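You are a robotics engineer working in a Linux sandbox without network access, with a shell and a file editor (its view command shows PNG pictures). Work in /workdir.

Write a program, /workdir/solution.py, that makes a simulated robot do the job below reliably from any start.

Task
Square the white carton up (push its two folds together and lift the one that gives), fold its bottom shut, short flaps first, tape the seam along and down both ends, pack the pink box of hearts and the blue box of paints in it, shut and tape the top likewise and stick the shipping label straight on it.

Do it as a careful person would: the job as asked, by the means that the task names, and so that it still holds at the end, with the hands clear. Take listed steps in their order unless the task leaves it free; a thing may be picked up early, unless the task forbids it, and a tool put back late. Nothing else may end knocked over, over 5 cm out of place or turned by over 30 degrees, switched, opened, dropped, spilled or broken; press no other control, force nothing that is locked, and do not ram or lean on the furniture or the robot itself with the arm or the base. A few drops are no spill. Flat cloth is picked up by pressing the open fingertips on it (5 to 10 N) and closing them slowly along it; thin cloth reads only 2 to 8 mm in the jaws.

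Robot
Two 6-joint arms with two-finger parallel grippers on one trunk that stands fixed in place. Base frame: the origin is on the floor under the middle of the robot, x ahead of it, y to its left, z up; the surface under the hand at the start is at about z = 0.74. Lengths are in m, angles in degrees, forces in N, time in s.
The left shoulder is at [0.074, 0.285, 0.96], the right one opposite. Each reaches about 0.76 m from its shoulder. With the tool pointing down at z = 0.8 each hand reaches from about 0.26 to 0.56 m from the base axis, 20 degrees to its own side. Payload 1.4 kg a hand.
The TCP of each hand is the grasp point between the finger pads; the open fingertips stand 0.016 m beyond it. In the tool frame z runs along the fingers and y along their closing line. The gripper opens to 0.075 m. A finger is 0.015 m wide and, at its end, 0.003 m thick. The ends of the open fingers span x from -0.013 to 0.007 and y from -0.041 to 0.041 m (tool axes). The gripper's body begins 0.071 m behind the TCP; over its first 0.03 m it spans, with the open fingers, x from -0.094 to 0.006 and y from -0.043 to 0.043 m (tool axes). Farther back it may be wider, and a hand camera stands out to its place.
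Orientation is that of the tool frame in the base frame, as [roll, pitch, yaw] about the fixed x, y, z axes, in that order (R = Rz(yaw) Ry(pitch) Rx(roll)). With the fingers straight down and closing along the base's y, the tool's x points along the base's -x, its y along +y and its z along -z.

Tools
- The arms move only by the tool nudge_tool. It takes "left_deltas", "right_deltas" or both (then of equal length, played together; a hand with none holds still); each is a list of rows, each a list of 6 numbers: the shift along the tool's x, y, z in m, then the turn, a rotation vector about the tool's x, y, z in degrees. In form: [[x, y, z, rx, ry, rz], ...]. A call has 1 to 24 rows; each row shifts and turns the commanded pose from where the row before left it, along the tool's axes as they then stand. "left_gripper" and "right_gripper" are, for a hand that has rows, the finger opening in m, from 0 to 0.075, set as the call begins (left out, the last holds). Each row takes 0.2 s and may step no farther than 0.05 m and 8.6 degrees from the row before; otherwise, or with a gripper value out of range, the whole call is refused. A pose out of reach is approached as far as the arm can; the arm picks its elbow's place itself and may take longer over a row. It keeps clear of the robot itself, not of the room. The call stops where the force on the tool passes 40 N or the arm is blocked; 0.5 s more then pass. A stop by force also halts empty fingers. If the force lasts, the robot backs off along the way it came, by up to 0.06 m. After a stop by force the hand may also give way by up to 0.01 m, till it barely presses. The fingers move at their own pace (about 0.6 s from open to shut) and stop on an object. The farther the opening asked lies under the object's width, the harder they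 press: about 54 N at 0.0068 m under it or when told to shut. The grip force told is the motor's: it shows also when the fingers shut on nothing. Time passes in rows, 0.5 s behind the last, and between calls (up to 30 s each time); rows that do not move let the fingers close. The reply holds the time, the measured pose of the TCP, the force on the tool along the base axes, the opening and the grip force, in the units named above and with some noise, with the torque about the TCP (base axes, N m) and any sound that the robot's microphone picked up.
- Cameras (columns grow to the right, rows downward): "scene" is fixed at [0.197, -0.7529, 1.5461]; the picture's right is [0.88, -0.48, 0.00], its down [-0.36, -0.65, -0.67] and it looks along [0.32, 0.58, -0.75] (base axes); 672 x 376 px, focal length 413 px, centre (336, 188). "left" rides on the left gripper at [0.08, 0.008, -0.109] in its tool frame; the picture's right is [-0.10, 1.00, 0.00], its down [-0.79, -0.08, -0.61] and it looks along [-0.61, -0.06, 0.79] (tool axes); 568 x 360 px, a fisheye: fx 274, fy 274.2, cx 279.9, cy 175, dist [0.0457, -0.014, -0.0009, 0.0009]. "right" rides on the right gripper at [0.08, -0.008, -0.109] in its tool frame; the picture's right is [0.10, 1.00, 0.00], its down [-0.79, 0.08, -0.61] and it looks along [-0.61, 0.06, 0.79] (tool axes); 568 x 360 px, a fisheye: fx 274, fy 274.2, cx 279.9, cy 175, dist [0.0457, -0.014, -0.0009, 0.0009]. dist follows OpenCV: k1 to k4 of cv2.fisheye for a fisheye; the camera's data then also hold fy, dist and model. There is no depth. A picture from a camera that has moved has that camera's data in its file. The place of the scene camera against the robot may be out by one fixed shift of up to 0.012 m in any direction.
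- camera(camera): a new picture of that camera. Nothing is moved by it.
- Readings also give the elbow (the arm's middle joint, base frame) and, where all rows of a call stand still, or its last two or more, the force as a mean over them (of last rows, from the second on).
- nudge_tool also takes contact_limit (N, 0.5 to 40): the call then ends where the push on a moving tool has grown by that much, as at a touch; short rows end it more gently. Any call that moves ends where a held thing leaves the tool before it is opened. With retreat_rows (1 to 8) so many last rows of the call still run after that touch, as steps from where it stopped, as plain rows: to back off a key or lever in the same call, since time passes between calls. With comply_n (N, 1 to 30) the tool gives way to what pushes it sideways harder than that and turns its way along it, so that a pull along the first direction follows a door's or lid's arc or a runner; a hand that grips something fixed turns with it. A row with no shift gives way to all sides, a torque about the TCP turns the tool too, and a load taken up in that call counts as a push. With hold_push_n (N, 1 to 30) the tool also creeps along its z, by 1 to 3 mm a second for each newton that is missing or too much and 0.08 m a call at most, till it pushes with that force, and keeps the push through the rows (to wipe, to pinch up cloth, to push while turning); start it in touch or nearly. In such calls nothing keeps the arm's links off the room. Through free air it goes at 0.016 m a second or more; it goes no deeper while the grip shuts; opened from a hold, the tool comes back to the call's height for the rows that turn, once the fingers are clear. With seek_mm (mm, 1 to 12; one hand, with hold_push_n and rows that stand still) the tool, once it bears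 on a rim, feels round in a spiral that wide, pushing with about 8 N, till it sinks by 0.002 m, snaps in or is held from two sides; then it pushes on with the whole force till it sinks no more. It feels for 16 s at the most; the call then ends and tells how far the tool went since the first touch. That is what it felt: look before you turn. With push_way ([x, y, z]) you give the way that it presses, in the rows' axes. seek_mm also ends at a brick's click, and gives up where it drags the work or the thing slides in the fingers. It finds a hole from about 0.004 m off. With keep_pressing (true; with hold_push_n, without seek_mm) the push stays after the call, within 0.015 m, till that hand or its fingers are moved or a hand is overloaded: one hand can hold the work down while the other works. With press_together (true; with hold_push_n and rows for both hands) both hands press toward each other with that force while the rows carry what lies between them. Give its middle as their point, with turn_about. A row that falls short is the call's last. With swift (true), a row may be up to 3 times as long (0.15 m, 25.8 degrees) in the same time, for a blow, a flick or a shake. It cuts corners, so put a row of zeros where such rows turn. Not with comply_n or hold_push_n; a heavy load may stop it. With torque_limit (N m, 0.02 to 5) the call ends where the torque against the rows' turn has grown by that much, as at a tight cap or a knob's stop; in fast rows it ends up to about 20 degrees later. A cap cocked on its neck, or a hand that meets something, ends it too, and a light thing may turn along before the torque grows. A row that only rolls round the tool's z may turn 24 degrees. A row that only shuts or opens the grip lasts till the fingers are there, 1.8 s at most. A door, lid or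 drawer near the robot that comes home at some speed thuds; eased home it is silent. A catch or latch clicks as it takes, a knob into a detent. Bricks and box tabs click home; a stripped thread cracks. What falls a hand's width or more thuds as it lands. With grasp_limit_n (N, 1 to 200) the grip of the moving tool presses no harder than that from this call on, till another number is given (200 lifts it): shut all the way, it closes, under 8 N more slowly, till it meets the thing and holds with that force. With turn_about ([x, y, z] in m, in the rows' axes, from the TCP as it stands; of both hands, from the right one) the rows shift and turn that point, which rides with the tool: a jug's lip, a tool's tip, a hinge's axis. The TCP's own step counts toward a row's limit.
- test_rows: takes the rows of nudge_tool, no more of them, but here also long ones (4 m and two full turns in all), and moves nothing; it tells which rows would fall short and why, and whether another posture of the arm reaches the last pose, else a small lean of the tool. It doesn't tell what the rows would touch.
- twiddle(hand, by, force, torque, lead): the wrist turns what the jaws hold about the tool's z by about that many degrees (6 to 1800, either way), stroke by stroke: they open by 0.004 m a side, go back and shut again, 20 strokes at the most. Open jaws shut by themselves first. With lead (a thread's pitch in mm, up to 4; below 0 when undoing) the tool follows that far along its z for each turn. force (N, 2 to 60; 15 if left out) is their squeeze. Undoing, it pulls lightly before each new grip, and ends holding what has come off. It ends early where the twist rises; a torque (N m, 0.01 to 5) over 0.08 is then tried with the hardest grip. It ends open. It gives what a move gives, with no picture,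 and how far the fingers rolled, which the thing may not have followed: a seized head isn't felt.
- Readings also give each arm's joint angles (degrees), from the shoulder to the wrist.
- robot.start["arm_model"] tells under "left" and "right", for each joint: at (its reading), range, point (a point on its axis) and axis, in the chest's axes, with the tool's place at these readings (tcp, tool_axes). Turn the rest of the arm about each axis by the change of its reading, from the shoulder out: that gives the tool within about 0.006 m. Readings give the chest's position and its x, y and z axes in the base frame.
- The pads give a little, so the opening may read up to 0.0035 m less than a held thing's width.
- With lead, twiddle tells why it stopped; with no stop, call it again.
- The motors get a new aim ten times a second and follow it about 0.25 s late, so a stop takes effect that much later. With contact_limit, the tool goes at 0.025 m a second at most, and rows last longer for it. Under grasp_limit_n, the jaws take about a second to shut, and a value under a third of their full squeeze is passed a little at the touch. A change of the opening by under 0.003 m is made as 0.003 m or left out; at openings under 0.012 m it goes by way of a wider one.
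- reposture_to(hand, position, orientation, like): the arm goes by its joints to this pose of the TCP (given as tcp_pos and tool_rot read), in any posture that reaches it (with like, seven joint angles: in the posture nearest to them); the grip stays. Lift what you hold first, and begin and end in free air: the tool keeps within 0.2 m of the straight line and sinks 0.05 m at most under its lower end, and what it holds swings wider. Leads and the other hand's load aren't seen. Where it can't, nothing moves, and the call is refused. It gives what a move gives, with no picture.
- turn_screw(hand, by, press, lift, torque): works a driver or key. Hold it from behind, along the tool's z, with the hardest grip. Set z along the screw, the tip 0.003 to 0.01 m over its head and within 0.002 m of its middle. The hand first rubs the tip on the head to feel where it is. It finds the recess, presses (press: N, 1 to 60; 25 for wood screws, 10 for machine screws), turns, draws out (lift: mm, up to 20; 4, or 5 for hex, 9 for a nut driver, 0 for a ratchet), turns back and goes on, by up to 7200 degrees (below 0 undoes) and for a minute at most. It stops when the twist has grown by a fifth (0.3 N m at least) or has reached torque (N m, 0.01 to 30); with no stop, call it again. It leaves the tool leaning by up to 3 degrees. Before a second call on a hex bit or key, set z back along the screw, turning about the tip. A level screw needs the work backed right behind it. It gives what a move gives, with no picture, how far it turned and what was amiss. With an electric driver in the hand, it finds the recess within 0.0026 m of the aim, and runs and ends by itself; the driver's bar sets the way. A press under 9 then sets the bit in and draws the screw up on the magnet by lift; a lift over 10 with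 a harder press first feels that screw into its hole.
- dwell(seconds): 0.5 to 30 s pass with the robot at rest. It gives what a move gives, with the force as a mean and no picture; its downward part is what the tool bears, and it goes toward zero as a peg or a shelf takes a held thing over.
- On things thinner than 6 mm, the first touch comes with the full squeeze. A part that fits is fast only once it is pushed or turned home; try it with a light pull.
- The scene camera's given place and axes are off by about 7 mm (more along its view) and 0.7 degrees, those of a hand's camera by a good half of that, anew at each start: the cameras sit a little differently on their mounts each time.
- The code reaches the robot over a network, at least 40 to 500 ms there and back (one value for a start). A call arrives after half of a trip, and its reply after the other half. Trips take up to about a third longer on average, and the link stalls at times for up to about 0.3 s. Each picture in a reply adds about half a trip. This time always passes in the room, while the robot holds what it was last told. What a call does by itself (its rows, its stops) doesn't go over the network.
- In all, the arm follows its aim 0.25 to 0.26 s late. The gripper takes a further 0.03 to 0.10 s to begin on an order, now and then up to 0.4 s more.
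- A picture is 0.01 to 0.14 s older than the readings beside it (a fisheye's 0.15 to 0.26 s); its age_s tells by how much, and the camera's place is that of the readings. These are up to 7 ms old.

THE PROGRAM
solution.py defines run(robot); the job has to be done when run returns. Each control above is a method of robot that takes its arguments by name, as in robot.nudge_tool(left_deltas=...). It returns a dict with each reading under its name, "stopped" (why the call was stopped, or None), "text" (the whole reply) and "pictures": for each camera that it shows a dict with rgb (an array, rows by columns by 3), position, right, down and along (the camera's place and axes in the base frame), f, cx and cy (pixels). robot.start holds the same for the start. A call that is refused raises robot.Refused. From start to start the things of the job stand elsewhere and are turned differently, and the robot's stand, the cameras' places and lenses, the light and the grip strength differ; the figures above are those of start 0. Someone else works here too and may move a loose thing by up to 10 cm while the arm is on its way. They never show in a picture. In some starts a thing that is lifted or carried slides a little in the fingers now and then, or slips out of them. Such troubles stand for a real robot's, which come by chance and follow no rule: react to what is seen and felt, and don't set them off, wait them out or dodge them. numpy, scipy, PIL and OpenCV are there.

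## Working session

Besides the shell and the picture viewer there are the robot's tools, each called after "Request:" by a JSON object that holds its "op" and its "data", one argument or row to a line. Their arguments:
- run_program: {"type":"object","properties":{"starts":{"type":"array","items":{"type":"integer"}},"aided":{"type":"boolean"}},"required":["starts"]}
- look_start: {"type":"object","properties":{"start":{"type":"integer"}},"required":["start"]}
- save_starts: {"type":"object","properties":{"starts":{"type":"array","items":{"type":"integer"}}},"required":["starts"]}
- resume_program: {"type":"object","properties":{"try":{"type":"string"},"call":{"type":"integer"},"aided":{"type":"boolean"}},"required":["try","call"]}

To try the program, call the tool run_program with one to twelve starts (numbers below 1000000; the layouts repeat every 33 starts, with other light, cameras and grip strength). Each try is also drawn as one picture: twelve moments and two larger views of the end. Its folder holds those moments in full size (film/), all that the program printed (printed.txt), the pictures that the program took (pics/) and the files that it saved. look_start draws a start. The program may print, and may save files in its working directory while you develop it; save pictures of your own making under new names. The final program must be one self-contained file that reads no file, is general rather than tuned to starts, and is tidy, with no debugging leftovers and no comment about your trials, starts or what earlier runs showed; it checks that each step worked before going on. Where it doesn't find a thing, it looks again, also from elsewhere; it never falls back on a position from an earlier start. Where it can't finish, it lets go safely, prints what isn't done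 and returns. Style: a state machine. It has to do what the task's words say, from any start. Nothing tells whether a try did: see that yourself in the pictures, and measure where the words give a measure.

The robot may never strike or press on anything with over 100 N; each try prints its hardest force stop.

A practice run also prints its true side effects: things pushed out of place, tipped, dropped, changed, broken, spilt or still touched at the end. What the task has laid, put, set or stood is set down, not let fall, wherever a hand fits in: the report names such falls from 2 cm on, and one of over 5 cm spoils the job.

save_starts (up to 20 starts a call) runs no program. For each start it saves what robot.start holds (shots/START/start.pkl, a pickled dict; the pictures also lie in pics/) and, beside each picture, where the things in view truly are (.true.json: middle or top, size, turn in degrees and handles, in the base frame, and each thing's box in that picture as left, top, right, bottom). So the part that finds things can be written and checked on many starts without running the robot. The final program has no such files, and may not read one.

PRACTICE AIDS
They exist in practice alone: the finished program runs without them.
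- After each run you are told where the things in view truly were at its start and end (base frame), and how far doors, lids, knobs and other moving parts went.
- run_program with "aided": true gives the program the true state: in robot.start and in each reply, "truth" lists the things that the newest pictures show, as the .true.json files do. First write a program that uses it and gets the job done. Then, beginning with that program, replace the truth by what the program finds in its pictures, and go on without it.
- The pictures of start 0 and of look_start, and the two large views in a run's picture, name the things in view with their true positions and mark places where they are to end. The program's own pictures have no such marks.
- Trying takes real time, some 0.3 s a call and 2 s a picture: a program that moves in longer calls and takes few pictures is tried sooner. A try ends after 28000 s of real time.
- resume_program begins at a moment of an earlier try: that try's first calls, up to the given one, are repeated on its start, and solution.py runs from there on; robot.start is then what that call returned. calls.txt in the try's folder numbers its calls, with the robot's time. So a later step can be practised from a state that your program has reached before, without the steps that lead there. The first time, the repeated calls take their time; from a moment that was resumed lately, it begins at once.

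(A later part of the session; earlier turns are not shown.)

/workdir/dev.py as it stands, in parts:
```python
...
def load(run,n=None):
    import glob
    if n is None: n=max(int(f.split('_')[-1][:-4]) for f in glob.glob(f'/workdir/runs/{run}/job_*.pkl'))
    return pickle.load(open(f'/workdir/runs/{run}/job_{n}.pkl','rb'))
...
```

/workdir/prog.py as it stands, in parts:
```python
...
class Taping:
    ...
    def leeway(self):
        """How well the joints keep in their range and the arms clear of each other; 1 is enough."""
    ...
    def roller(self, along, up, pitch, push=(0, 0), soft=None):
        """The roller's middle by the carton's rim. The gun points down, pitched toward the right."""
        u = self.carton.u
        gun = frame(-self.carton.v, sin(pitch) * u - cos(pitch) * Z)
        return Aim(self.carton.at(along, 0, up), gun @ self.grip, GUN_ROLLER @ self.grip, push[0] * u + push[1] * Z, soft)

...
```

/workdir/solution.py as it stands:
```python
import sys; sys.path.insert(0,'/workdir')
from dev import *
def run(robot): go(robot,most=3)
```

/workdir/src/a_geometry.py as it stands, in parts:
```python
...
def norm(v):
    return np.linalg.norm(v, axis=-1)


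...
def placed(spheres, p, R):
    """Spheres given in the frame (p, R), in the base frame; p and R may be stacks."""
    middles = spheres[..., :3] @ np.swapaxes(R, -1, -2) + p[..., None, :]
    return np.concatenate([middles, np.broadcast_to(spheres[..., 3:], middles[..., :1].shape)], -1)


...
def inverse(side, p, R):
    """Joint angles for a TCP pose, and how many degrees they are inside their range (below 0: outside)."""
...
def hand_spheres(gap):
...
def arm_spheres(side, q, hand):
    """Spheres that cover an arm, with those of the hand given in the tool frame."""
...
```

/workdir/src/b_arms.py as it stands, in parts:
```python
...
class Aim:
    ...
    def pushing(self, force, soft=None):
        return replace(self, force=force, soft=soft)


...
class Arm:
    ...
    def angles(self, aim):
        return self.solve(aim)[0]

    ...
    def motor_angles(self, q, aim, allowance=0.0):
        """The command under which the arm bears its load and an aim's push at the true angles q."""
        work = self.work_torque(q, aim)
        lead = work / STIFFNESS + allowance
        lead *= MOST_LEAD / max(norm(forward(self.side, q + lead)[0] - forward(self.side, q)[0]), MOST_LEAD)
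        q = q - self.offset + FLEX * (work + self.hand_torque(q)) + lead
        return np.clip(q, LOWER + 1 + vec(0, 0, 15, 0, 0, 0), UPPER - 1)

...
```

Request:
{"op": "run_program", "data": {
  "starts": [1,4,0],
  "aided": true
}}

```text
start 1: the program ran to its end; ended at 495 s after 278 calls; force stops 0; side effects: ro gun is still touched; picture: runs/088_start1/film.png
truly, at the start (base frame, m): pink box of hearts middle [0.292, 0.052, 0.76], turned -13.0 degrees; white carton inside top [0.448, -0.078, 0.813], turned -121.0 degrees; blue box of paints middle [0.457, 0.101, 0.757], turned 120.0 degrees; shipping label middle [0.62, 0.117, 0.815], turned -95.0 degrees; white carton back bottom flap middle [0.34, -0.177, 0.751], turned to 0.0 degrees (shut 90.0, open 0.0); white carton right bottom flap middle [0.328, -0.205, 0.744], turned to -0.0 degrees (shut 90.0, open 0.0); white carton back wall middle [0.414, -0.221, 0.751], turned to 178.0 degrees (shut 90.0, open 0.0); white carton right wall middle [0.399, -0.247, 0.744], turned to 2.0 degrees (shut 90.0, open 0.0); white carton front bottom flap middle [0.412, -0.057, 0.742], turned to 0.0 degrees (shut 90.0, open 0.0); white carton back top flap middle [0.488, -0.265, 0.751], turned to 0.0 degrees (shut 90.0, open 0.0); white carton left bottom flap middle [0.431, -0.033, 0.748], turned to 0.0 degrees (shut 90.0, open 0.0); white carton left wall middle [0.501, -0.075, 0.748], turned to 2.0 degrees (shut 90.0, open 0.0); white carton front top flap middle [0.56, -0.145, 0.742], turned to 0.0 degrees (shut 90.0, open 0.0); white carton left top flap middle [0.572, -0.117, 0.748], turned to 0.0 degrees (shut 90.0, open 0.0); red tape gun middle [0.396, -0.439, 0.769], turned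 9.0 degrees; label feeder middle [0.653, 0.114, 0.777], turned -95.0 degrees
truly, at the end (base frame, m): white carton middle [0.336, -0.086, 0.861], turned -83.0 degrees; pink box of hearts middle [0.271, 0.341, 0.76], turned 36.0 degrees; white carton inside top [0.407, -0.077, 0.906], turned -83.0 degrees; blue box of paints middle [0.24, 0.194, 0.757], turned 0.0 degrees; shipping label middle [0.62, 0.117, 0.815], turned -95.0 degrees; red tape gun middle [0.382, 0.148, 0.984], turned -84.0 degrees; white carton front bottom flap middle [0.371, -0.081, 0.912], turned to 90.2 degrees (shut 90.0, open 0.0); white carton left bottom flap middle [0.399, -0.012, 0.908], turned to 89.9 degrees (shut 90.0, open 0.0); white carton back bottom flap middle [0.443, -0.073, 0.912], turned to 90.2 degrees (shut 90.0, open 0.0); white carton right bottom flap middle [0.416, -0.143, 0.908], turned to 89.9 degrees (shut 90.0, open 0.0); white carton left wall middle [0.395, 0.024, 0.861], turned to 89.7 degrees (shut 90.0, open 0.0); white carton back wall middle [0.479, -0.069, 0.861], turned to 90.3 degrees (shut 90.0, open 0.0); white carton right wall middle [0.42, -0.178, 0.861], turned to 89.7 degrees (shut 90.0, open 0.0); white carton left top flap middle [0.395, 0.024, 0.779], turned to 0.1 degrees (shut 90.0, open 0.0); white carton front top flap middle [0.337, -0.086, 0.775], turned to 1.0 degrees (shut 90.0, open 0.0); white carton right top flap middle [0.42, -0.178, 0.779], turned to 0.0 degrees (shut 90.0, open 0.0)
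truly, parts that move: white carton back bottom flap turns from 90 (shut) to 0 (open) degrees: 0 at the start, -3.8 to 90.3 on the way, 90.2 at the end; white carton right bottom flap turns from 90 (shut) to 0 (open) degrees: -0 at the start, -0 to 125.2 on the way, 89.9 at the end; white carton back wall turns from 90 (shut) to 0 (open) degrees: 178 at the start, 45 to 178 on the way, 90.3 at the end; white carton right wall turns from 90 (shut) to 0 (open) degrees: 2 at the start, 2 to 135.1 on the way, 89.7 at the end; white carton front bottom flap turns from 90 (shut) to 0 (open) degrees: 0 at the start, -7.2 to 90.3 on the way, 90.2 at the end; white carton back top flap turns from 90 (shut) to 0 (open) degrees: 0 at the start, 0 to 2.8 on the way, 1.3 at the end; white carton left bottom flap turns from 90 (shut) to 0 (open) degrees: 0 at the start, 0 to 111.6 on the way, 89.9 at the end; white carton left wall turns from 90 (shut) to 0 (open) degrees: 2 at the start, 2 to 135.1 on the way, 89.7 at the end
tape: a hand fell short of its way
recover: the right hand has no free way
recover: a hand fell short of its way

start 4: the program ran to its end; ended at 1395 s after 592 calls; force stops 0; side effects: ro carton back top is still touched; ro gun is still touched; picture: runs/088_start4/film.png
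truly, at the start (base frame, m): white carton middle [0.48, -0.098, 0.742], turned -79.0 degrees; pink box of hearts middle [0.444, 0.095, 0.76], turned -94.0 degrees; white carton inside top [0.436, -0.106, 0.813], turned -79.0 degrees; blue box of paints middle [0.462, 0.263, 0.757], turned -64.0 degrees; shipping label middle [0.617, 0.244, 0.815], turned -75.0 degrees; white carton left bottom flap middle [0.394, -0.084, 0.748], turned to 0.0 degrees (shut 90.0, open 0.0); white carton front bottom flap middle [0.395, -0.114, 0.742], turned to 0.0 degrees (shut 90.0, open 0.0); white carton left wall middle [0.474, -0.068, 0.748], turned to 2.0 degrees (shut 90.0, open 0.0); white carton back bottom flap middle [0.422, -0.252, 0.751], turned to 0.0 degrees (shut 90.0, open 0.0); white carton right bottom flap middle [0.431, -0.281, 0.744], turned to -0.0 degrees (shut 90.0, open 0.0); white carton back wall middle [0.506, -0.235, 0.751], turned to 178.0 degrees (shut 90.0, open 0.0); white carton left top flap middle [0.555, -0.053, 0.748], turned to 0.0 degrees (shut 90.0, open 0.0); white carton front top flap middle [0.565, -0.082, 0.742], turned to 0.0 degrees (shut 90.0, open 0.0); white carton right wall middle [0.512, -0.265, 0.744], turned to 2.0 degrees (shut 90.0, open 0.0); white carton back top flap middle [0.591, -0.219, 0.751], turned to 0.0 degrees (shut 90.0, open 0.0); red tape gun middle [0.554, -0.425, 0.769], turned 20.0 degrees
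truly, at the end (base frame, m): white carton middle [0.482, -0.085, 0.792], turned -83.0 degrees; shipping label middle [0.617, 0.244, 0.815], turned -75.0 degrees; white carton back top flap middle [0.374, -0.098, 0.843], turned to 90.3 degrees (shut 90.0, open 0.0); white carton back wall middle [0.339, -0.102, 0.792], turned to 90.3 degrees (shut 90.0, open 0.0); white carton left top flap middle [0.402, -0.028, 0.839], turned to 90.0 degrees (shut 90.0, open 0.0); red tape gun middle [0.377, 0.154, 0.908], turned -85.0 degrees; white carton front top flap middle [0.446, -0.089, 0.843], turned to 90.2 degrees (shut 90.0, open 0.0); white carton right top flap middle [0.418, -0.159, 0.839], turned to 90.0 degrees (shut 90.0, open 0.0); white carton left wall middle [0.398, 0.008, 0.792], turned to 89.7 degrees (shut 90.0, open 0.0); white carton right wall middle [0.422, -0.195, 0.792], turned to 89.7 degrees (shut 90.0, open 0.0); label feeder middle [0.648, 0.253, 0.777], turned -75.0 degrees
truly, parts that move: white carton left bottom flap turns from 90 (shut) to 0 (open) degrees: 0 at the start, 0 to 125.1 on the way, 89.7 at the end; white carton front bottom flap turns from 90 (shut) to 0 (open) degrees: 0 at the start, 0 to 90.3 on the way, 90.1 at the end; white carton left wall turns from 90 (shut) to 0 (open) degrees: 2 at the start, 2 to 135 on the way, 89.7 at the end; white carton back bottom flap turns from 90 (shut) to 0 (open) degrees: 0 at the start, -0.5 to 90.3 on the way, 90 at the end; white carton right bottom flap turns from 90 (shut) to 0 (open) degrees: -0 at the start, -0 to 120.1 on the way, 89.7 at the end; white carton back wall turns from 90 (shut) to 0 (open) degrees: 178 at the start, 45 to 178 on the way, 90.3 at the end; white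 carton left top flap turns from 90 (shut) to 0 (open) degrees: 0 at the start, -1.9 to 102.8 on the way, 90 at the end; white carton front top flap turns from 90 (shut) to 0 (open) degrees: 0 at the start, -0.6 to 90.3 on the way, 90.2 at the end
clear_work_place: the pink box slipped out of the hand
fold_long_flaps: the long flaps do not go down
Tape at the bottom, on the right wall, the seam and the left wall: [0.059 0.199 0.058] m
pink box seen 0.99 coloured 240
blue box seen 0.87 coloured 267
fold_long_flaps: the long flaps do not go down

start 0: the program ran to its end; ended at 379 s after 201 calls; force stops 0; side effects: none; picture: runs/088_start0/film.png
truly, at the start (base frame, m): white carton middle [0.342, -0.257, 0.742], turned -59.0 degrees; pink box of hearts middle [0.338, 0.001, 0.76], turned -50.0 degrees; white carton inside top [0.303, -0.28, 0.813], turned -59.0 degrees; blue box of paints middle [0.336, 0.182, 0.757], turned -81.0 degrees; shipping label middle [0.553, 0.025, 0.815], turned -111.0 degrees; white carton front bottom flap middle [0.268, -0.302, 0.742], turned to 0.0 degrees (shut 90.0, open 0.0); white carton left bottom flap middle [0.255, -0.274, 0.748], turned to 0.0 degrees (shut 90.0, open 0.0); white carton left wall middle [0.326, -0.231, 0.748], turned to 2.0 degrees (shut 90.0, open 0.0); white carton back bottom flap middle [0.34, -0.421, 0.751], turned to 0.0 degrees (shut 90.0, open 0.0); white carton back wall middle [0.414, -0.377, 0.751], turned to 178.0 degrees (shut 90.0, open 0.0); white carton left top flap middle [0.397, -0.189, 0.748], turned to 0.0 degrees (shut 90.0, open 0.0); white carton front top flap middle [0.416, -0.213, 0.742], turned to 0.0 degrees (shut 90.0, open 0.0); white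 carton back top flap middle [0.488, -0.332, 0.751], turned to 0.0 degrees (shut 90.0, open 0.0); red tape gun middle [0.397, -0.605, 0.769], turned 9.0 degrees; label feeder middle [0.583, 0.013, 0.777], turned -111.0 degrees; carton leaflet middle [0.742, -0.31, 0.873], turned -87.0 degrees
truly, at the end (base frame, m): white carton middle [0.302, -0.082, 0.742], turned -86.0 degrees; pink box of hearts middle [0.401, 0.324, 0.76], turned -180.0 degrees; blue box of paints middle [0.277, 0.324, 0.757], turned -126.0 degrees; shipping label middle [0.553, 0.025, 0.815], turned -111.0 degrees; white carton back bottom flap middle [0.217, -0.106, 0.884], turned to 0.2 degrees (shut 90.0, open 0.0); white carton back wall middle [0.303, -0.099, 0.884], turned to 97.0 degrees (shut 90.0, open 0.0); white carton back top flap middle [0.389, -0.092, 0.884], turned to 0.2 degrees (shut 90.0, open 0.0); white carton left wall middle [0.295, 0.011, 0.813], turned to 83.0 degrees (shut 90.0, open 0.0); white carton left top flap middle [0.377, 0.018, 0.814], turned to -1.3 degrees (shut 90.0, open 0.0); white carton left bottom flap middle [0.213, 0.004, 0.813], turned to 0.0 degrees (shut 90.0, open 0.0); white carton right bottom flap middle [0.228, -0.199, 0.813], turned to 0.0 degrees (shut 90.0, open 0.0); white carton right wall middle [0.311, -0.192, 0.813], turned to 83.0 degrees (shut 90.0, open 0.0); white carton front top flap middle [0.388, -0.076, 0.742], turned to 0.9 degrees (shut 90.0, open 0.0); white carton right top flap middle [0.393, -0.185, 0.813], turned to 0.7 degrees (shut 90.0, open 0.0); white carton front bottom flap middle [0.216, -0.089, 0.742], turned to 0.5 degrees (shut 90.0, open 0.0); label feeder middle [0.583, 0.013, 0.777], turned -111.0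 degrees
truly, parts that move: white carton front bottom flap turns from 90 (shut) to 0 (open) degrees: 0 at the start, 0 to 0.5 on the way, 0.5 at the end; white carton left bottom flap turns from 90 (shut) to 0 (open) degrees: 0 at the start, 0 to 0 on the way, 0 at the end; white carton left wall turns from 90 (shut) to 0 (open) degrees: 2 at the start, 2 to 135 on the way, 83 at the end; white carton back bottom flap turns from 90 (shut) to 0 (open) degrees: 0 at the start, 0 to 0.2 on the way, 0.2 at the end; white carton back wall turns from 90 (shut) to 0 (open) degrees: 178 at the start, 45 to 178 on the way, 97 at the end; white carton left top flap turns from 90 (shut) to 0 (open) degrees: 0 at the start, -2 to 0 on the way, -1.3 at the end; white carton front top flap turns from 90 (shut) to 0 (open) degrees: 0 at the start, 0 to 8.6 on the way, 0.9 at the end; white carton back top flap turns from 90 (shut) to 0 (open) degrees: 0 at the start, 0 to 0.2 on the way, 0.2 at the end
stand_up: the carton is not as expected
stand_up: the carton is out of reach
stand_up: the carton is out of reach
```

```bash
cd /workdir; ./sm 088
```

```text
## runs/088_start0
0:survey 66:place_sheet 77:place_sheet 90:place_sheet 90:open_sheet 122:square_up 140:square_up 140:stand_up 
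!! SETBACK Setback the carton is not as expected [('stand_up', 2273), ('look_from_above', 2270), ('look_at_carton', 2266), ('measure', 1411)]
174:recover 186:square_up 186:stand_up 
!! SETBACK Setback the carton is out of reach [('stand_up', 2273), ('stand_up', 1864), ('tumble', 1840)]
186:recover 194:square_up 194:stand_up 
!! SETBACK Setback the carton is out of reach [('stand_up', 2273), ('stand_up', 1864), ('tumble', 1840)]
194:recover 201:square_up 201:stand_up 
!! SETBACK Setback the carton is out of reach [('stand_up', 2273), ('stand_up', 1864), ('tumble', 1840)]

## runs/088_start1
0:survey 65:place_sheet 78:place_sheet 78:open_sheet 109:square_up 127:square_up 127:stand_up 147:fold_short_flaps 169:fold_long_flaps 198:take_gun 216:take_gun 227:tape 
!! SETBACK Setback a hand fell short of its way [('tape', 2318), ('lay', 2110), ('down_left_wall', 2079), ('move', 509), ('after_stop', 533)]
262:recover 
!! SETBACK Setback the right hand has no free way [('recover', 2395), ('put_down', 1533), ('put', 1524), ('travel', 632)]
275:recover 
!! SETBACK Setback a hand fell short of its way [('recover', 2393), ('draw_back', 546), ('move', 509), ('after_stop', 533)]
276:recover 
!! SETBACK Setback a hand fell short of its way [('recover', 2393), ('draw_back', 546), ('move', 509), ('after_stop', 533)]

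## runs/088_start4
0:survey 
!! SETBACK Slipped the pink box slipped out of the hand [('clear_work_place', 2235), ('shift', 1575), ('pick', 1513), ('go', 1486), ('move', 509), ('after_stop', 526)]
56:recover 80:place_sheet 93:place_sheet 93:open_sheet 120:square_up 138:square_up 138:stand_up 158:fold_short_flaps 180:fold_long_flaps 
!! SETBACK Setback the long flaps do not go down [('fold_long_flaps', 2304), ('long_flaps', 1987), ('press_flaps', 1889)]
205:recover 220:place_carton 238:fold_long_flaps 269:place_carton 286:take_gun 304:take_gun 315:tape 377:check_tape 386:turn_over 402:turn_over 424:pack 443:pack 465:pack 469:place_carton 488:fold_short_flaps 510:fold_long_flaps 
!! SETBACK Setback the long flaps do not go down [('fold_long_flaps', 2304), ('long_flaps', 1987), ('press_flaps', 1889)]
535:recover 546:take_gun 555:tape 
!! SETBACK Setback a hand fell short of its way [('tape', 2318), ('lay', 2110), ('down_left_wall', 2085), ('<genexpr>', 2085), ('roll', 2042), ('move', 509), ('after_stop', 533)]
```

```bash
cd /workdir && for d in runs/088_*; do echo $d; ls -l --time-style=full-iso $d/job_*.pkl | awk '{print substr($7,1,8), $9}' | sed 's/runs.*job_//; s/.pkl//' | sort | tr '\n' ';'; echo; grep -c " pic " $d/log.txt; done; ./lt 255 280 088_start1 | cut -c1-330; ./lt 190 199 088_start1 | grep -E "leeway|fit"
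```

```text
runs/088_start0
17:55:11 0;17:55:58 28;17:56:31 46;17:57:09 66;17:57:29 77;17:57:46 90;17:58:32 122;17:59:01 140;18:00:40 174;18:01:10 186;18:01:26 194;18:01:40 201;
66
runs/088_start1
17:55:12 0;17:56:02 28;17:56:42 47;17:57:12 65;17:57:36 78;17:58:23 109;17:58:57 127;17:59:39 147;18:00:21 169;18:01:16 198;18:01:52 216;18:02:11 227;18:04:18 262;18:04:39 275;18:04:42 276;18:04:44 278;
60
runs/088_start4
17:55:11 0;17:56:08 28;17:56:47 46;17:57:03 56;17:57:13 62;17:57:50 80;17:58:14 93;17:59:03 120;17:59:36 138;18:00:25 158;18:01:06 180;18:02:05 205;18:02:32 220;18:03:15 238;18:04:32 269;18:05:11 286;18:05:40 304;18:05:55 315;18:09:00 377;18:09:24 386;18:10:03 402;18:11:19 424;18:12:08 443;18:12:57 465;18:13:03 469;18:13:47 488;18:14:27 510;18:15:28 535;18:15:49 546;18:16:07 555;18:18:23 592;
107
#255 r e[0 -4 1] 1d F[-1 1 -11] R7 g22 |336 -86 861 y-83 >> ['heard: rip']
#256 r e[0 -1 3] 1d F[-1 1 -7] R6 g22 |336 -86 861 y-83 >> ['heard: rip']
#257 r e[0 4 5] 1d F[0 0 -7] R8 g22 |336 -86 861 y-83 >> ['heard: rip']
#259 down_left_wall:2076 l e[-1 1 -1] 0d F[0 0 0] R2 g0 G8/4/6/1 |336 -86 861 y-83
#260 down_left_wall:2077 l e[-1 2 -1] 1d F[0 0 0] R0 g0 G7/2/4/-0 |336 -86 861 y-83
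#261 down_left_wall:2078 l e[-3 4 2] 1d F[1 -2 -6] R12 g0 L40/3 G5/1/-1/-6 |336 -86 861 y-83
#262 down_left_wall:2079 l e[2 -3 4] 1d F[0 0 0] R12 g0 L81/9 G6/1/-5/-10 |336 -86 861 y-83 >> ['left hand out of reach,approached as far as the arm can: row 1 (row 1: the arm would meet the other
!! SETBACK Setback a hand fell short of its way [('tape',2318),('lay',2110),('down_left_wall',2079),('move',509),('after_stop',533)]
== #262 476s recover
#264 draw_back:546 l e[3 -10 6] 2d F[0 2 0] R2 g26 r e[2 -1 2] 0d F[-1 0 -1] R3 g22 G7/-2/7/-2 |336 -86 861 y-83
#265 step_clear:562 l e[0 1 -4] 1d F[0 0 1] R1 g26 G26/18/30/21 |336 -86 861 y-83
#266 step_clear:562 l e[-1 -1 1] 0d F[0 0 0] R5 g26 G12/3/9/0 |336 -86 861 y-83
#267 step_clear:562 r e[14 -14 -39] 0d F[1 1 -5] R5 g22 L78/8 G10/-36/8/-39 |336 -86 861 y-83 >> ['right hand out of reach,approached as far as the arm can: row 1 (row 1: the arm would meet the ot
#269 step_clear:562 l e[-1 -1 2] 0d F[0 0 0] R5 g26 G4/3/2/0 |336 -86 861 y-83
#270 step_clear:562 r e[15 -15 -40] 0d F[1 1 -4] R2 g22 L79/8 G4/-43/2/-45 |336 -86 861 y-83 >> ['right hand out of reach,approached as far as the arm can: row 1 (row 1: the arm would meet the oth
#272 step_clear:562 l e[-4 -7 -1] 1d F[0 0 0] R7 g26 G3/2/-1/-2 |336 -86 861 y-83 >> ['left hand out of reach,approached as far as the arm can: row 1 (row 1: the arm would meet the other arm; shor
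#274 step_clear:562 r e[14 -15 -41] 1d F[1 1 -4] R3 g22 L79/8 G3/-45/3/-45 |336 -86 861 y-83 >> ['right hand out of reach,approached as far as the arm can: row 1 (row 1: the arm would meet the oth
!! SETBACK Setback the right hand has no free way [('recover',2395),('put_down',1533),('put',1524),('travel',632)]
== #275 491s recover
#276 draw_back:546 l e[0 0 0] 0d F[0 0 0] R1 g26 r e[0 0 0] 0d F[0 0 -4] R3 g22 G4/-5/4/-5 |336 -86 861 y-83 >> ['right hand out of reach,approached as far as the arm can: row 1 (row 1: the arm wo
!! SETBACK Setback a hand fell short of its way [('recover',2393),('draw_back',546),('move',509),('after_stop',533)]
== #276 493s recover
#278 draw_back:546 l e[0 0 0] 0d F[0 0 0] R1 g26 r e[0 0 0] 0d F[0 0 -4] R2 g22 G4/-5/4/-5 |336 -86 861 y-83 >> ['right hand out of reach,approached as far as the arm can: row 1 (row 1: the arm wo
!! SETBACK Setback a hand fell short of its way [('recover',2393),('draw_back',546),('move',509),('after_stop',533)]
   fit card slr s0.88 [408,-81,-84,91,88,88,48,46] +- [0.3,0.7,0.2,0.6]
   leeway 2.05 slant 4 pitch 85 hold [-0.036 -0.     0.003] [ 0.35 -0.38 -0.86]
```

```bash
cd /workdir && ./lt 180 222 088_start4 | cut -c1-210; ./lt 510 536 088_start4 | cut -c1-210
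```

```text
   fit card slr s0.80 [408,-71,-90,88,64,62,-1,2] +- [0.4,0.7,0.2,0.6]
== #180 369s close_carton
== #180 369s fold_long_flaps
#182 long_flaps:1969 r e[0 -2 -2] 1d F[0 1 0] R1 g50 Lb=66 Rb=64 |343 -71 861 y-89
#183 long_flaps:1969 l e[-1 1 -2] 0d F[-1 1 -1] R4 g50 Lb=66 Rb=64 |343 -71 861 y-89
#184 long_flaps:1970 l e[-1 1 -3] 0d F[0 0 0] R2 g50 r e[0 0 -1] 0d F[0 0 1] R2 g50 Lb=66 Rb=64 |343 -71 861 y-89
#185 long_flaps:1971 l e[-1 0 -1] 1d F[0 0 0] R1 g50 r e[1 -2 0] 0d F[0 2 -1] R2 g50 Lb=66 Rb=64 |343 -71 861 y-89
#186 long_flaps:1972 l e[-1 0 -1] 0d F[0 0 -3] R5 g50 r e[-4 0 1] 1d F[1 2 -5] R5 g50 Lb=111 Rb=107 |343 -71 861 y-89
#187 long_flaps:1973 l e[1 0 -2] 0d F[0 0 -7] R10 g50 L55/5 r e[-2 -1 -2] 1d F[2 2 -9] R10 g50 Lb=112 Rb=109 Bt=2 |345 -71 861 y-89
#188 long_flaps:1974 l e[2 -1 0] 1d F[-1 0 -8] R8 g24 r e[1 -1 -2] 1d F[1 2 -8] R9 g22 BW=89 Fb=6 Lb=112 Rb=110 Bt=2 |346 -71 861 y-93
#189 long_flaps:1976 l e[2 0 0] 2d F[0 -1 -7] R10 g23 L45/4 r e[0 2 -2] 2d F[1 1 -9] R10 g22 BW=88 Bb=13 Fb=9 Lb=109 Rb=108 |345 -71 861 y-93
#190 long_flaps:1976 l e[4 1 2] 2d F[-1 0 -7] R7 g20 L53/6 r e[3 2 -2] 3d F[0 0 -8] R10 g22 BW=89 Bb=30 Fb=26 Lb=102 Rb=104 |345 -70 861 y-92
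#191 long_flaps:1976 l e[1 1 2] 0d F[-1 0 -6] R7 g21 L41/5 r e[-1 4 -1] 1d F[1 -2 -5] R7 g22 Bb=41 Fb=39 Lb=102 Rb=101 |343 -70 861 y-90
#192 long_flaps:1976 l e[1 1 3] 0d F[-1 -1 -5] R6 g21 r e[-1 4 0] 2d F[1 -4 -3] R9 g22 Bb=53 Fb=52 Lb=100 Rb=99 |343 -71 861 y-90
#193 long_flaps:1978 l e[6 2 1] 2d F[-2 0 -3] R3 g29 Bb=25 Fb=52 Lb=103 Rb=99 |343 -72 861 y-90
#194 long_flaps:1979 l e[-1 -3 7] 1d F[0 0 -1] R5 g50 Bb=25 Fb=52 Rb=99 |341 -73 862 y-88
#195 long_flaps:1980 l e[2 -1 -2] 0d F[0 0 0] R2 g75 Bb=25 Fb=52 Lb=87 Rb=99 |342 -73 862 y-88
#196 long_flaps:1982 l e[11 3 2] 3d F[-2 -1 -1] R6 g75 Bb=31 Fb=52 Lb=88 Rb=99 |341 -74 862 y-88
#197 long_flaps:1982 l e[9 1 4] 2d F[-2 0 -2] R4 g75 Bb=34 Fb=52 Lb=88 Rb=99 |341 -74 862 y-88
#198 long_flaps:1982 l e[7 -2 15] 2d F[0 1 3] R3 g75 L50/5 Bb=36 Fb=53 Lb=88 Rb=99 |341 -74 861 y-88 >> ['stopped in row 4 (right hand): the held thing left the tool; the commanded pose is now the measured one'
#199 long_flaps:1982 l e[6 -2 12] 2d F[-1 -2 -7] R12 g75 L63/5 r e[0 2 0] 0d F[0 -3 -4] R6 g22 Bb=36 Fb=53 Lb=88 Rb=99 |340 -74 861 y-88
#200 long_flaps:1984 r e[0 2 0] 1d F[1 0 -4] R6 g33 Bb=37 Fb=53 Lb=88 Rb=98 |339 -75 861 y-88
#201 long_flaps:1985 r e[-1 -1 0] 0d F[0 1 0] R4 g34 Bb=40 Fb=54 Rb=88 Ft=2 |332 -94 861 y-85
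#202 press_flaps:1886 l e[0 -12 11] 4d F[-1 2 -7] R12 g60 L74/6 Bb=51 Fb=67 Rb=88 Ft=2 |332 -94 861 y-85
#203 press_flaps:1886 l e[15 -8 9] 5d F[-3 2 -9] R13 g44 L92/9 Bb=54 Fb=33 Lb=87 Rb=88 Ft=4 |328 -94 861 y-85
#204 press_flaps:1887 l e[15 -9 16] 5d F[-3 2 -12] R10 g44 L92/13 Bb=49 Fb=33 Lb=86 Rb=87 Bt=-2 Ft=4 |325 -94 861 y-86
#205 press_flaps:1887 l e[14 -8 16] 4d F[-3 2 -13] R9 g44 L87/13 Bb=49 Fb=33 Lb=86 Rb=87 Bt=-3 Ft=4 |323 -93 861 y-86
!! SETBACK Setback the long flaps do not go down [('fold_long_flaps',2304),('long_flaps',1987),('press_flaps',1889)]
== #205 430s recover
#206 draw_back:546 l e[4 0 1] 1d F[-1 0 0] R3 g44 r e[0 0 0] 0d F[0 0 0] R1 g34 Bb=31 Fb=33 Lb=86 Rb=85 Bt=-2 Ft=4 |323 -93 861 y-86
#207 step_clear:562 l e[1 0 2] 0d F[0 0 0] R2 g44 Bb=28 Fb=32 Lb=85 Rb=84 Ft=2 |321 -93 861 y-85
#208 step_clear:562 r e[0 -1 -1] 0d F[0 0 0] R3 g34 Bb=28 Fb=32 Lb=85 Rb=84 Ft=2 |321 -93 861 y-85
#209 step_clear:562 l e[0 -1 -3] 0d F[0 1 1] R4 g44 Bb=28 Fb=32 Lb=85 Rb=84 Ft=2 |321 -93 861 y-85
#210 step_clear:562 r e[0 0 -2] 0d F[0 -1 1] R3 g34 Bb=28 Fb=32 Lb=85 Rb=84 Ft=2 |321 -93 861 y-85
#211 step_clear:562 r e[1 -1 -2] 1d F[0 0 1] R2 g34 Bb=28 Fb=32 Lb=85 Rb=84 Ft=2 |321 -93 861 y-85
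#212 step_clear:562 r e[1 -1 -2] 0d F[0 0 1] R3 g34 Bb=28 Fb=32 Lb=85 Rb=84 Ft=2 |321 -93 861 y-85
#214 451s recover:2398 l e[-1 0 -1] 0d F[0 0 0] R3 g44 r e[-2 -2 -1] 1d F[0 1 1] R3 g34 Bb=28 Fb=32 Lb=85 Rb=84 Ft=2 |321 -93 861 y-85
#216 look_again:1360 l e[-1 -1 -3] 1d F[0 1 2] R4 g75 Bb=28 Fb=32 Lb=85 Rb=84 Ft=2 |321 -93 861 y-85
#219 look_again:1360 r e[-2 1 -1] 1d F[0 -2 2] R3 g75 Bb=28 Fb=32 Lb=85 Rb=84 Ft=2 |321 -93 861 y-85
   fit card slr s0.54 [388,-84,-86,89,-3,-1,4,0] +- [0.3,0.5,0.2,0.5]
   fit card slr s0.64 [388,-84,-86,89,10,59,3,-3] +- [0.4,0.4,0.2,0.5]
   fit card slr s0.60 [388,-84,-86,89,65,58,4,-1] +- [0.4,0.5,0.2,0.5]
   fit card slr s0.83 [388,-84,-86,90,69,70,28,33] +- [0.3,0.5,0.2,0.5]
   fit card slr s0.82 [388,-84,-86,90,87,89,28,34] +- [0.3,0.5,0.2,0.5]
   fit card slr s0.65 [387,-85,-85,90,88,88,89,88] +- [0.4,0.5,0.2,0.5]
== #220 464s close_carton
== #220 464s place_carton
#222 tumble:1841 r e[-4 0 -3] 1d F[1 0 1] R1 g0 Bb=28 Fb=32 Lb=85 Rb=84 Ft=2 |321 -93 861 y-85
   fit card slr s0.84 [413,-85,-89,89,53,57,0,2] +- [0.5,0.6,0.3,0.5]
== #510 1185s close_carton
== #510 1185s fold_long_flaps
#512 long_flaps:1969 r e[0 -3 -3] 1d F[0 1 1] R1 g50 Lt=56 Rt=55 |491 -89 792 y-89
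#514 long_flaps:1969 l e[-2 -1 -1] 1d F[0 1 1] R1 g50 Lt=56 Rt=55 |491 -89 792 y-89
#515 long_flaps:1970 l e[0 0 2] 0d F[0 0 1] R1 g50 r e[0 -1 -2] 1d F[0 0 1] R2 g50 Lt=56 Rt=55 |491 -89 792 y-89
#516 long_flaps:1971 l e[0 1 -1] 0d F[0 0 0] R2 g50 r e[0 -1 1] 0d F[0 1 1] R2 g50 Lt=56 Rt=55 |491 -89 792 y-89
#517 long_flaps:1972 l e[1 -3 3] 1d F[0 1 -3] R5 g50 r e[-4 1 3] 1d F[2 1 -4] R5 g50 Lt=102 Rt=101 |491 -89 792 y-89
#518 long_flaps:1973 l e[4 -2 4] 2d F[-1 1 -8] R8 g50 L46/4 r e[-3 0 1] 1d F[2 1 -7] R7 g50 Lt=103 Rt=103 |491 -89 792 y-89
#519 long_flaps:1974 l e[0 -3 4] 1d F[-1 2 -8] R8 g22 L47/5 r e[1 -1 2] 1d F[1 1 -7] R8 g22 Bt=4 Lt=103 Rt=103 |491 -89 792 y-89
#520 long_flaps:1976 l e[-3 -2 2] 3d F[1 0 -10] R8 g24 L48/5 r e[1 1 0] 1d F[1 1 -8] R9 g22 Bt=8 Ft=10 Lt=103 Rt=103 |491 -87 792 y-89
#521 long_flaps:1976 l e[-2 1 1] 2d F[3 -3 -12] R8 g23 L53/6 r e[4 0 -2] 2d F[0 1 -8] R8 g22 Bt=23 Ft=26 Lt=103 Rt=103 |493 -83 792 y-86
#522 long_flaps:1976 l e[2 1 2] 1d F[1 -1 -8] R7 g22 L47/6 r e[3 2 -2] 2d F[1 0 -5] R9 g22 Bt=37 Ft=38 Lt=101 Rt=100 |493 -83 792 y-86
#523 long_flaps:1976 l e[3 1 2] 1d F[0 0 -4] R8 g22 L56/4 r e[3 3 -1] 5d F[0 -3 -2] R11 g23 Bt=48 Ft=51 Lt=100 Rt=99 |493 -83 792 y-86
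#524 long_flaps:1978 l e[7 2 3] 2d F[-2 0 -4] R4 g30 L43/5 Bt=48 Ft=24 Lt=98 Rt=99 |494 -83 792 y-86
#525 long_flaps:1979 l e[21 3 7] 7d F[-6 2 2] R1 g49 Bt=48 Ft=17 Lt=88 Rt=99 |493 -83 792 y-86
#526 long_flaps:1980 l e[-2 4 -11] 1d F[0 0 1] R2 g75 Bt=48 Ft=17 Lt=86 Rt=99 |490 -79 793 y-85
#527 long_flaps:1982 l e[15 7 -3] 3d F[-2 -1 0] R5 g75 Bt=48 Ft=29 Lt=86 Rt=99 |490 -80 793 y-85
#528 long_flaps:1982 l e[9 1 8] 2d F[-2 -2 -4] R4 g75 Bt=49 Ft=31 Lt=86 Rt=99 |491 -80 792 y-85
#529 long_flaps:1982 l e[6 -3 18] 3d F[-1 -3 -10] R9 g75 L55/5 Bt=49 Ft=34 Lt=86 Rt=99 |491 -80 792 y-85
#530 long_flaps:1984 r e[4 2 0] 2d F[0 0 -4] R7 g34 Bt=48 Ft=35 Lt=86 Rt=97 |491 -80 792 y-85
#531 long_flaps:1985 r e[2 -3 3] 1d F[0 2 -1] R4 g34 Bt=48 Ft=36 Lt=86 Rt=87 |486 -90 792 y-85
#532 press_flaps:1886 l e[3 -11 18] 4d F[0 -1 -10] R12 g60 L78/5 Bt=59 Ft=46 Lt=87 Rt=88 |486 -90 792 y-85
#533 press_flaps:1886 l e[9 -10 10] 4d F[-2 1 -10] R13 g44 L91/8 Bt=82 Ft=68 Lt=89 Rt=89 |486 -90 792 y-85
#534 press_flaps:1887 l e[10 -9 16] 4d F[-2 2 -13] R9 g45 L89/12 Bt=82 Ft=69 Lt=89 Rt=89 |486 -90 792 y-85
#535 press_flaps:1887 l e[9 -8 16] 4d F[-3 2 -12] R10 g45 L87/12 Bt=82 Ft=69 Lt=89 Rt=89 |486 -90 792 y-85
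!! SETBACK Setback the long flaps do not go down [('fold_long_flaps',2304),('long_flaps',1987),('press_flaps',1889)]
== #535 1248s recover
#536 draw_back:546 l e[6 -2 6] 2d F[-1 0 -1] R2 g44 r e[0 0 1] 0d F[0 0 0] R2 g34 Bt=46 Ft=51 Lt=87 Rt=87 |486 -90 792 y-85
```

```bash
cd /workdir && ./lt 138 174 088_start0 | grep -v "fit card slr.* s0.[0-4]" | cut -c1-210; cat > t22.py <<'E'
from dev import *
job,st,T=load('088_start1',262)
t=job.taping;L,R=job.left,job.right
print(t.leeway(),L.base[0],R.base[0],L.offset,R.offset)
a=t.roller(-0.086,0.015,t.pitch,(-1.5,-7));h=t.hold.pushing(-13*Z)
rd=lambda A:inverse(A.side,*A.reading)[0]
print('R',R.angles(a).round(1),R.q.round(1),rd(R).round(1),R.motor_angles(R.angles(a),a).round(1))
print('L',L.angles(h).round(1),L.q.round(1),rd(L).round(1),L.motor_angles(L.angles(h),h).round(1))
def g(ql,qr,base):
    A=arm_spheres(1,ql,hand_spheres(0));B=arm_spheres(-1,qr,hand_spheres(0.022))
    if base: A=placed(A,*L.base);B=placed(B,*R.base)
    d=norm(A[:,None,:3]-B[None,:,:3])-A[:,None,3]-B[None,:,3];i=np.unravel_index(d.argmin(),d.shape);return round(d.min()*1e3),i
print(g(L.angles(h),R.angles(a),1),g(L.angles(h),R.angles(a),0),g(L.q,R.q,1),g(rd(L),rd(R),0),g(L.motor_angles(L.angles(h),h),R.motor_angles(R.angles(a),a),1),g(L.motor_angles(L.angles(h),h),R.motor_angles(R.angles(a),a),0))
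E
python3 t22.py; sed -n '/^def hand_spheres/,/^def sphere_gap/p' src/a_geometry.py; sed -n '/^def calibrate/,$p' src/c_vision.py
```

```text
   fit card slr s0.88 [366,8,-88,83,0,0,0,0] +- [0.5,0.5,0.3,0.3]
== #140 205s square_up
== #140 205s stand_up
#142 tumble:1841 r e[-3 -1 -2] 1d F[1 1 0] R2 g0 |363 7 742 y-88 t0
#145 tumble:1841 l e[-8 2 -6] 2d F[2 -2 -1] R2 g0 |363 7 742 y-88 t0
#146 tumble:1842 l e[0 1 -1] 0d F[1 -1 0] R3 g0 r e[0 0 -3] 1d F[0 0 1] R3 g0 |363 7 742 y-88 t0
#147 tumble:1842 l e[-5 0 -3] 1d F[0 -1 0] R1 g0 r e[2 1 2] 1d F[-1 -1 0] R2 g0 |363 7 742 y-88 t0
#148 tumble:1844 l e[5 1 0] 0d F[1 -5 0] R5 g0 r e[-4 0 2] 1d F[1 5 -1] R4 g0 |368 8 742 y-91 t0
#149 tumble:1844 l e[1 1 0] 0d F[1 -9 0] R9 g0 r e[-3 1 2] 1d F[-1 6 -1] R8 g0 |367 9 742 y-90 t0
#150 tumble:1849 l e[3 0 5] 1d F[0 -7 0] R6 g0 r e[-2 -1 1] 1d F[-1 7 0] R6 g0 |366 9 825 y-90 t2
#151 tumble:1851 l e[2 -1 5] 1d F[0 -7 0] R8 g0 r e[-3 -1 -6] 1d F[-1 5 2] R6 g0 |326 -31 845 y-91 t47
#152 tumble:1851 l e[3 -2 8] 2d F[0 -7 0] R9 g0 r e[-1 0 0] 0d F[-1 6 1] R5 g0 Lt=-2 |331 -78 869 y-92 t67
#153 tumble:1853 l e[-4 -3 13] 3d F[2 -9 -1] R12 g0 r e[-3 -1 6] 1d F[1 8 -1] R10 g0 Ft=3 Lt=-2 |333 -80 844 y-90 t57
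#154 tumble:1853 l e[-12 -3 18] 6d F[3 -11 -3] R14 g0 r e[-1 0 18] 4d F[2 10 -4] R15 g0 Ft=9 |336 -81 825 y-87 t49
#155 tumble:1854 l e[-2 0 -2] 0d F[0 1 0] R3 g0 r e[-1 1 -2] 0d F[0 -1 0] R3 g0 |302 -82 742 y-86 t0
#156 tumble:1855 l e[-1 -1 -1] 0d F[0 1 0] R1 g0 r e[0 1 1] 0d F[0 -1 0] R3 g0 |302 -82 742 y-86 t0
#157 hover:1930 l e[-3 -3 -4] 1d F[0 1 1] R3 g60 |302 -82 742 y-86 t0
#159 hover:1930 r e[0 0 -3] 0d F[-1 0 1] R2 g60 |302 -82 742 y-86 t0
#163 look_again:1360 l e[-4 -1 -6] 1d F[0 1 2] R1 g75
#166 look_again:1360 r e[0 1 -1] 0d F[0 -1 0] R1 g75 |302 -82 742 y-86 t0
#168 look_again:1360 l e[1 -1 -4] 1d F[-2 2 1] R2 g75 |302 -82 742 y-86 t0
#173 look_again:1360 r e[-1 1 -4] 1d F[0 0 0] R3 g75
!! SETBACK Setback the carton is not as expected [('stand_up',2273),('look_from_above',2270),('look_at_carton',2266),('measure',1411)]
== #174 312s recover
-1.8097168530619678 [-0.008 -0.001  0.002] [ 0.016 -0.003 -0.005] [ 0.347  0.099  0.021 -2.924  1.092 -0.204] [-0.351 -0.257  0.195  2.84  -0.669 -1.923]
R [ 75.   55.1  80.  -45.2 155.4 -84.9] [ 75.3  54.8  79.3 -43.5 155.1 -84.6] [ 75.7  54.8  78.9 -47.3 155.6 -82. ] [ 75.8  55.4  79.4 -53.1 154.5 -75.7]
L [45.7 27.7 87.6 34.  88.8 52.6] [45.6 27.3 86.9 35.2 88.4 52.5] [45.3 27.3 87.  38.8 87.7 52.6] [45.3 31.8 90.7 44.9 90.1 51.5]
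(35, (np.int64(9), np.int64(6))) (16, (np.int64(3), np.int64(14))) (35, (np.int64(3), np.int64(14))) (6, (np.int64(3), np.int64(14))) (18, (np.int64(3), np.int64(14))) (-5, (np.int64(3), np.int64(14)))
def hand_spheres(gap):
    parts = [beads((-0.044, 0, -0.11), (-0.044, 0, -0.17), 0.036, 3),
             beads((-0.004, -0.036, -0.074), (-0.004, 0.036, -0.074), 0.015, 4),
             beads((0.01, 0, -0.125), (0.07, 0, -0.12), 0.008, 4), [(0.087, 0, -0.118, 0.02)]]
    for sign in (1, -1):
        y = sign * gap / 2
        parts += [beads((0, y + sign * 0.002, 0.010), (0, y + sign * 0.005, -0.026), 0.008, 5),
                  beads((-0.001, y + sign * 0.008, -0.041), (-0.001, y + sign * 0.012, -0.057), 0.013, 2),
                  beads((-0.012, y + sign * 0.003, -0.002), (-0.065, y + sign * 0.008, -0.06), 0.008, 7),
                  beads((-0.016, y + sign * 0.007, -0.03), (-0.03, y + sign * 0.01, -0.056), 0.013, 3),
                  beads((-0.016, sign * 0.026, -0.09), (-0.076, sign * 0.026, -0.086), 0.021, 3)]
    return np.vstack(parts)


def arm_spheres(side, q, hand):
    """Spheres that cover an arm, with those of the hand given in the tool frame."""
    points, axes, p, R = linkage(side, q)
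    _, base, elbow, knuckle, wrist, _ = np.moveaxis(points, -2, 0)
    back, fore = side * axes[..., 4, :], unit(knuckle - elbow)
    up = np.cross(fore, axes[..., 2, :])
    links = [(base, elbow, 0.04, 6), (elbow + 0.055 * fore + 0.072 * up, knuckle + 0.012 * up, 0.055, 6),
             (knuckle + 0.03 * back, wrist + 0.065 * back, 0.037, 3), (wrist, wrist, 0.037, 1)]
    parts = []
    for start, end, radius, count in links:
        middles = np.linspace(start, end, count, axis=-2)
        parts.append(np.concatenate([middles, np.full_like(middles[..., :1], radius)], -1))
    return np.concatenate(parts + [placed(hand, p, R)], -2)


def sphere_gap(a, b):
def calibrate(rig, views):
    """Finds the arms' errors and the cameras' true poses by making all rays to the same marks meet.

    Marks in the wood are held to the table's plane. Gives the marks as points in space.
    """
    pairs, local, wood = matched_rays(views)
    scene = next(view for view in views if view.camera == 'scene')
    given_scene, rows = (scene.position, scene.axes), np.arange(len(pairs))
    doubt = np.r_[ARM_DOUBT, ARM_DOUBT, SCENE_DOUBT, np.tile(VIEW_DOUBT, len(views))]
    state = np.zeros(len(doubt))
    for tolerance in [*np.geomspace(0.05, 0.0015, 16), *[0.0015] * 4]:
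        chain = apply_calibration(rig, views, given_scene, state)
        origins = np.array([view.position for view in views])[pairs.T]
        rays = np.einsum('nkij,nkj->kni', np.array([view.axes for view in views])[pairs], local)
        apart, off_table = ray_misses(origins, rays), table_misses(origins, rays)
        curvature, gradient = np.diag(doubt ** -2), state / doubt ** 2
        for (miss, by_pose), share in ((apart, 1), (off_table, wood / (1 + (apart[0] / tolerance) ** 2))):
            weight = 0.5 * share / tolerance / (1 + (miss / tolerance) ** 2)
            slopes = np.zeros((len(pairs), len(views), 6))
            slopes[rows, pairs.T] = by_pose * weight[:, None]
            slopes = slopes.reshape(len(pairs), -1)
            curvature += chain.T @ (slopes.T @ slopes) @ chain
            gradient += chain.T @ (slopes.T @ (miss * weight))
        state -= np.linalg.solve(curvature, gradient)
    good = np.abs(apart[0]) < 0.002
    support = np.bincount(pairs[good].ravel(), minlength=len(views))
    for camera in ('left', 'right', 'scene'):
        if np.median([n for n, view in zip(support, views) if view.camera == camera]) < 40:
            raise Setback(f'the {camera} camera could not be calibrated')
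    for arm in rig.arms.values():
        arm.locate()
        arm.aim = arm.here()
    normal = np.cross(*rays)
    depth = (np.cross(origins[1] - origins[0], rays[1]) * normal).sum(1) / np.maximum(norm(normal) ** 2, 1e-9)
    return (origins[0] + depth[:, None] * rays[0])[good & (norm(normal) > 0.2) & (depth > 0.05)]
```

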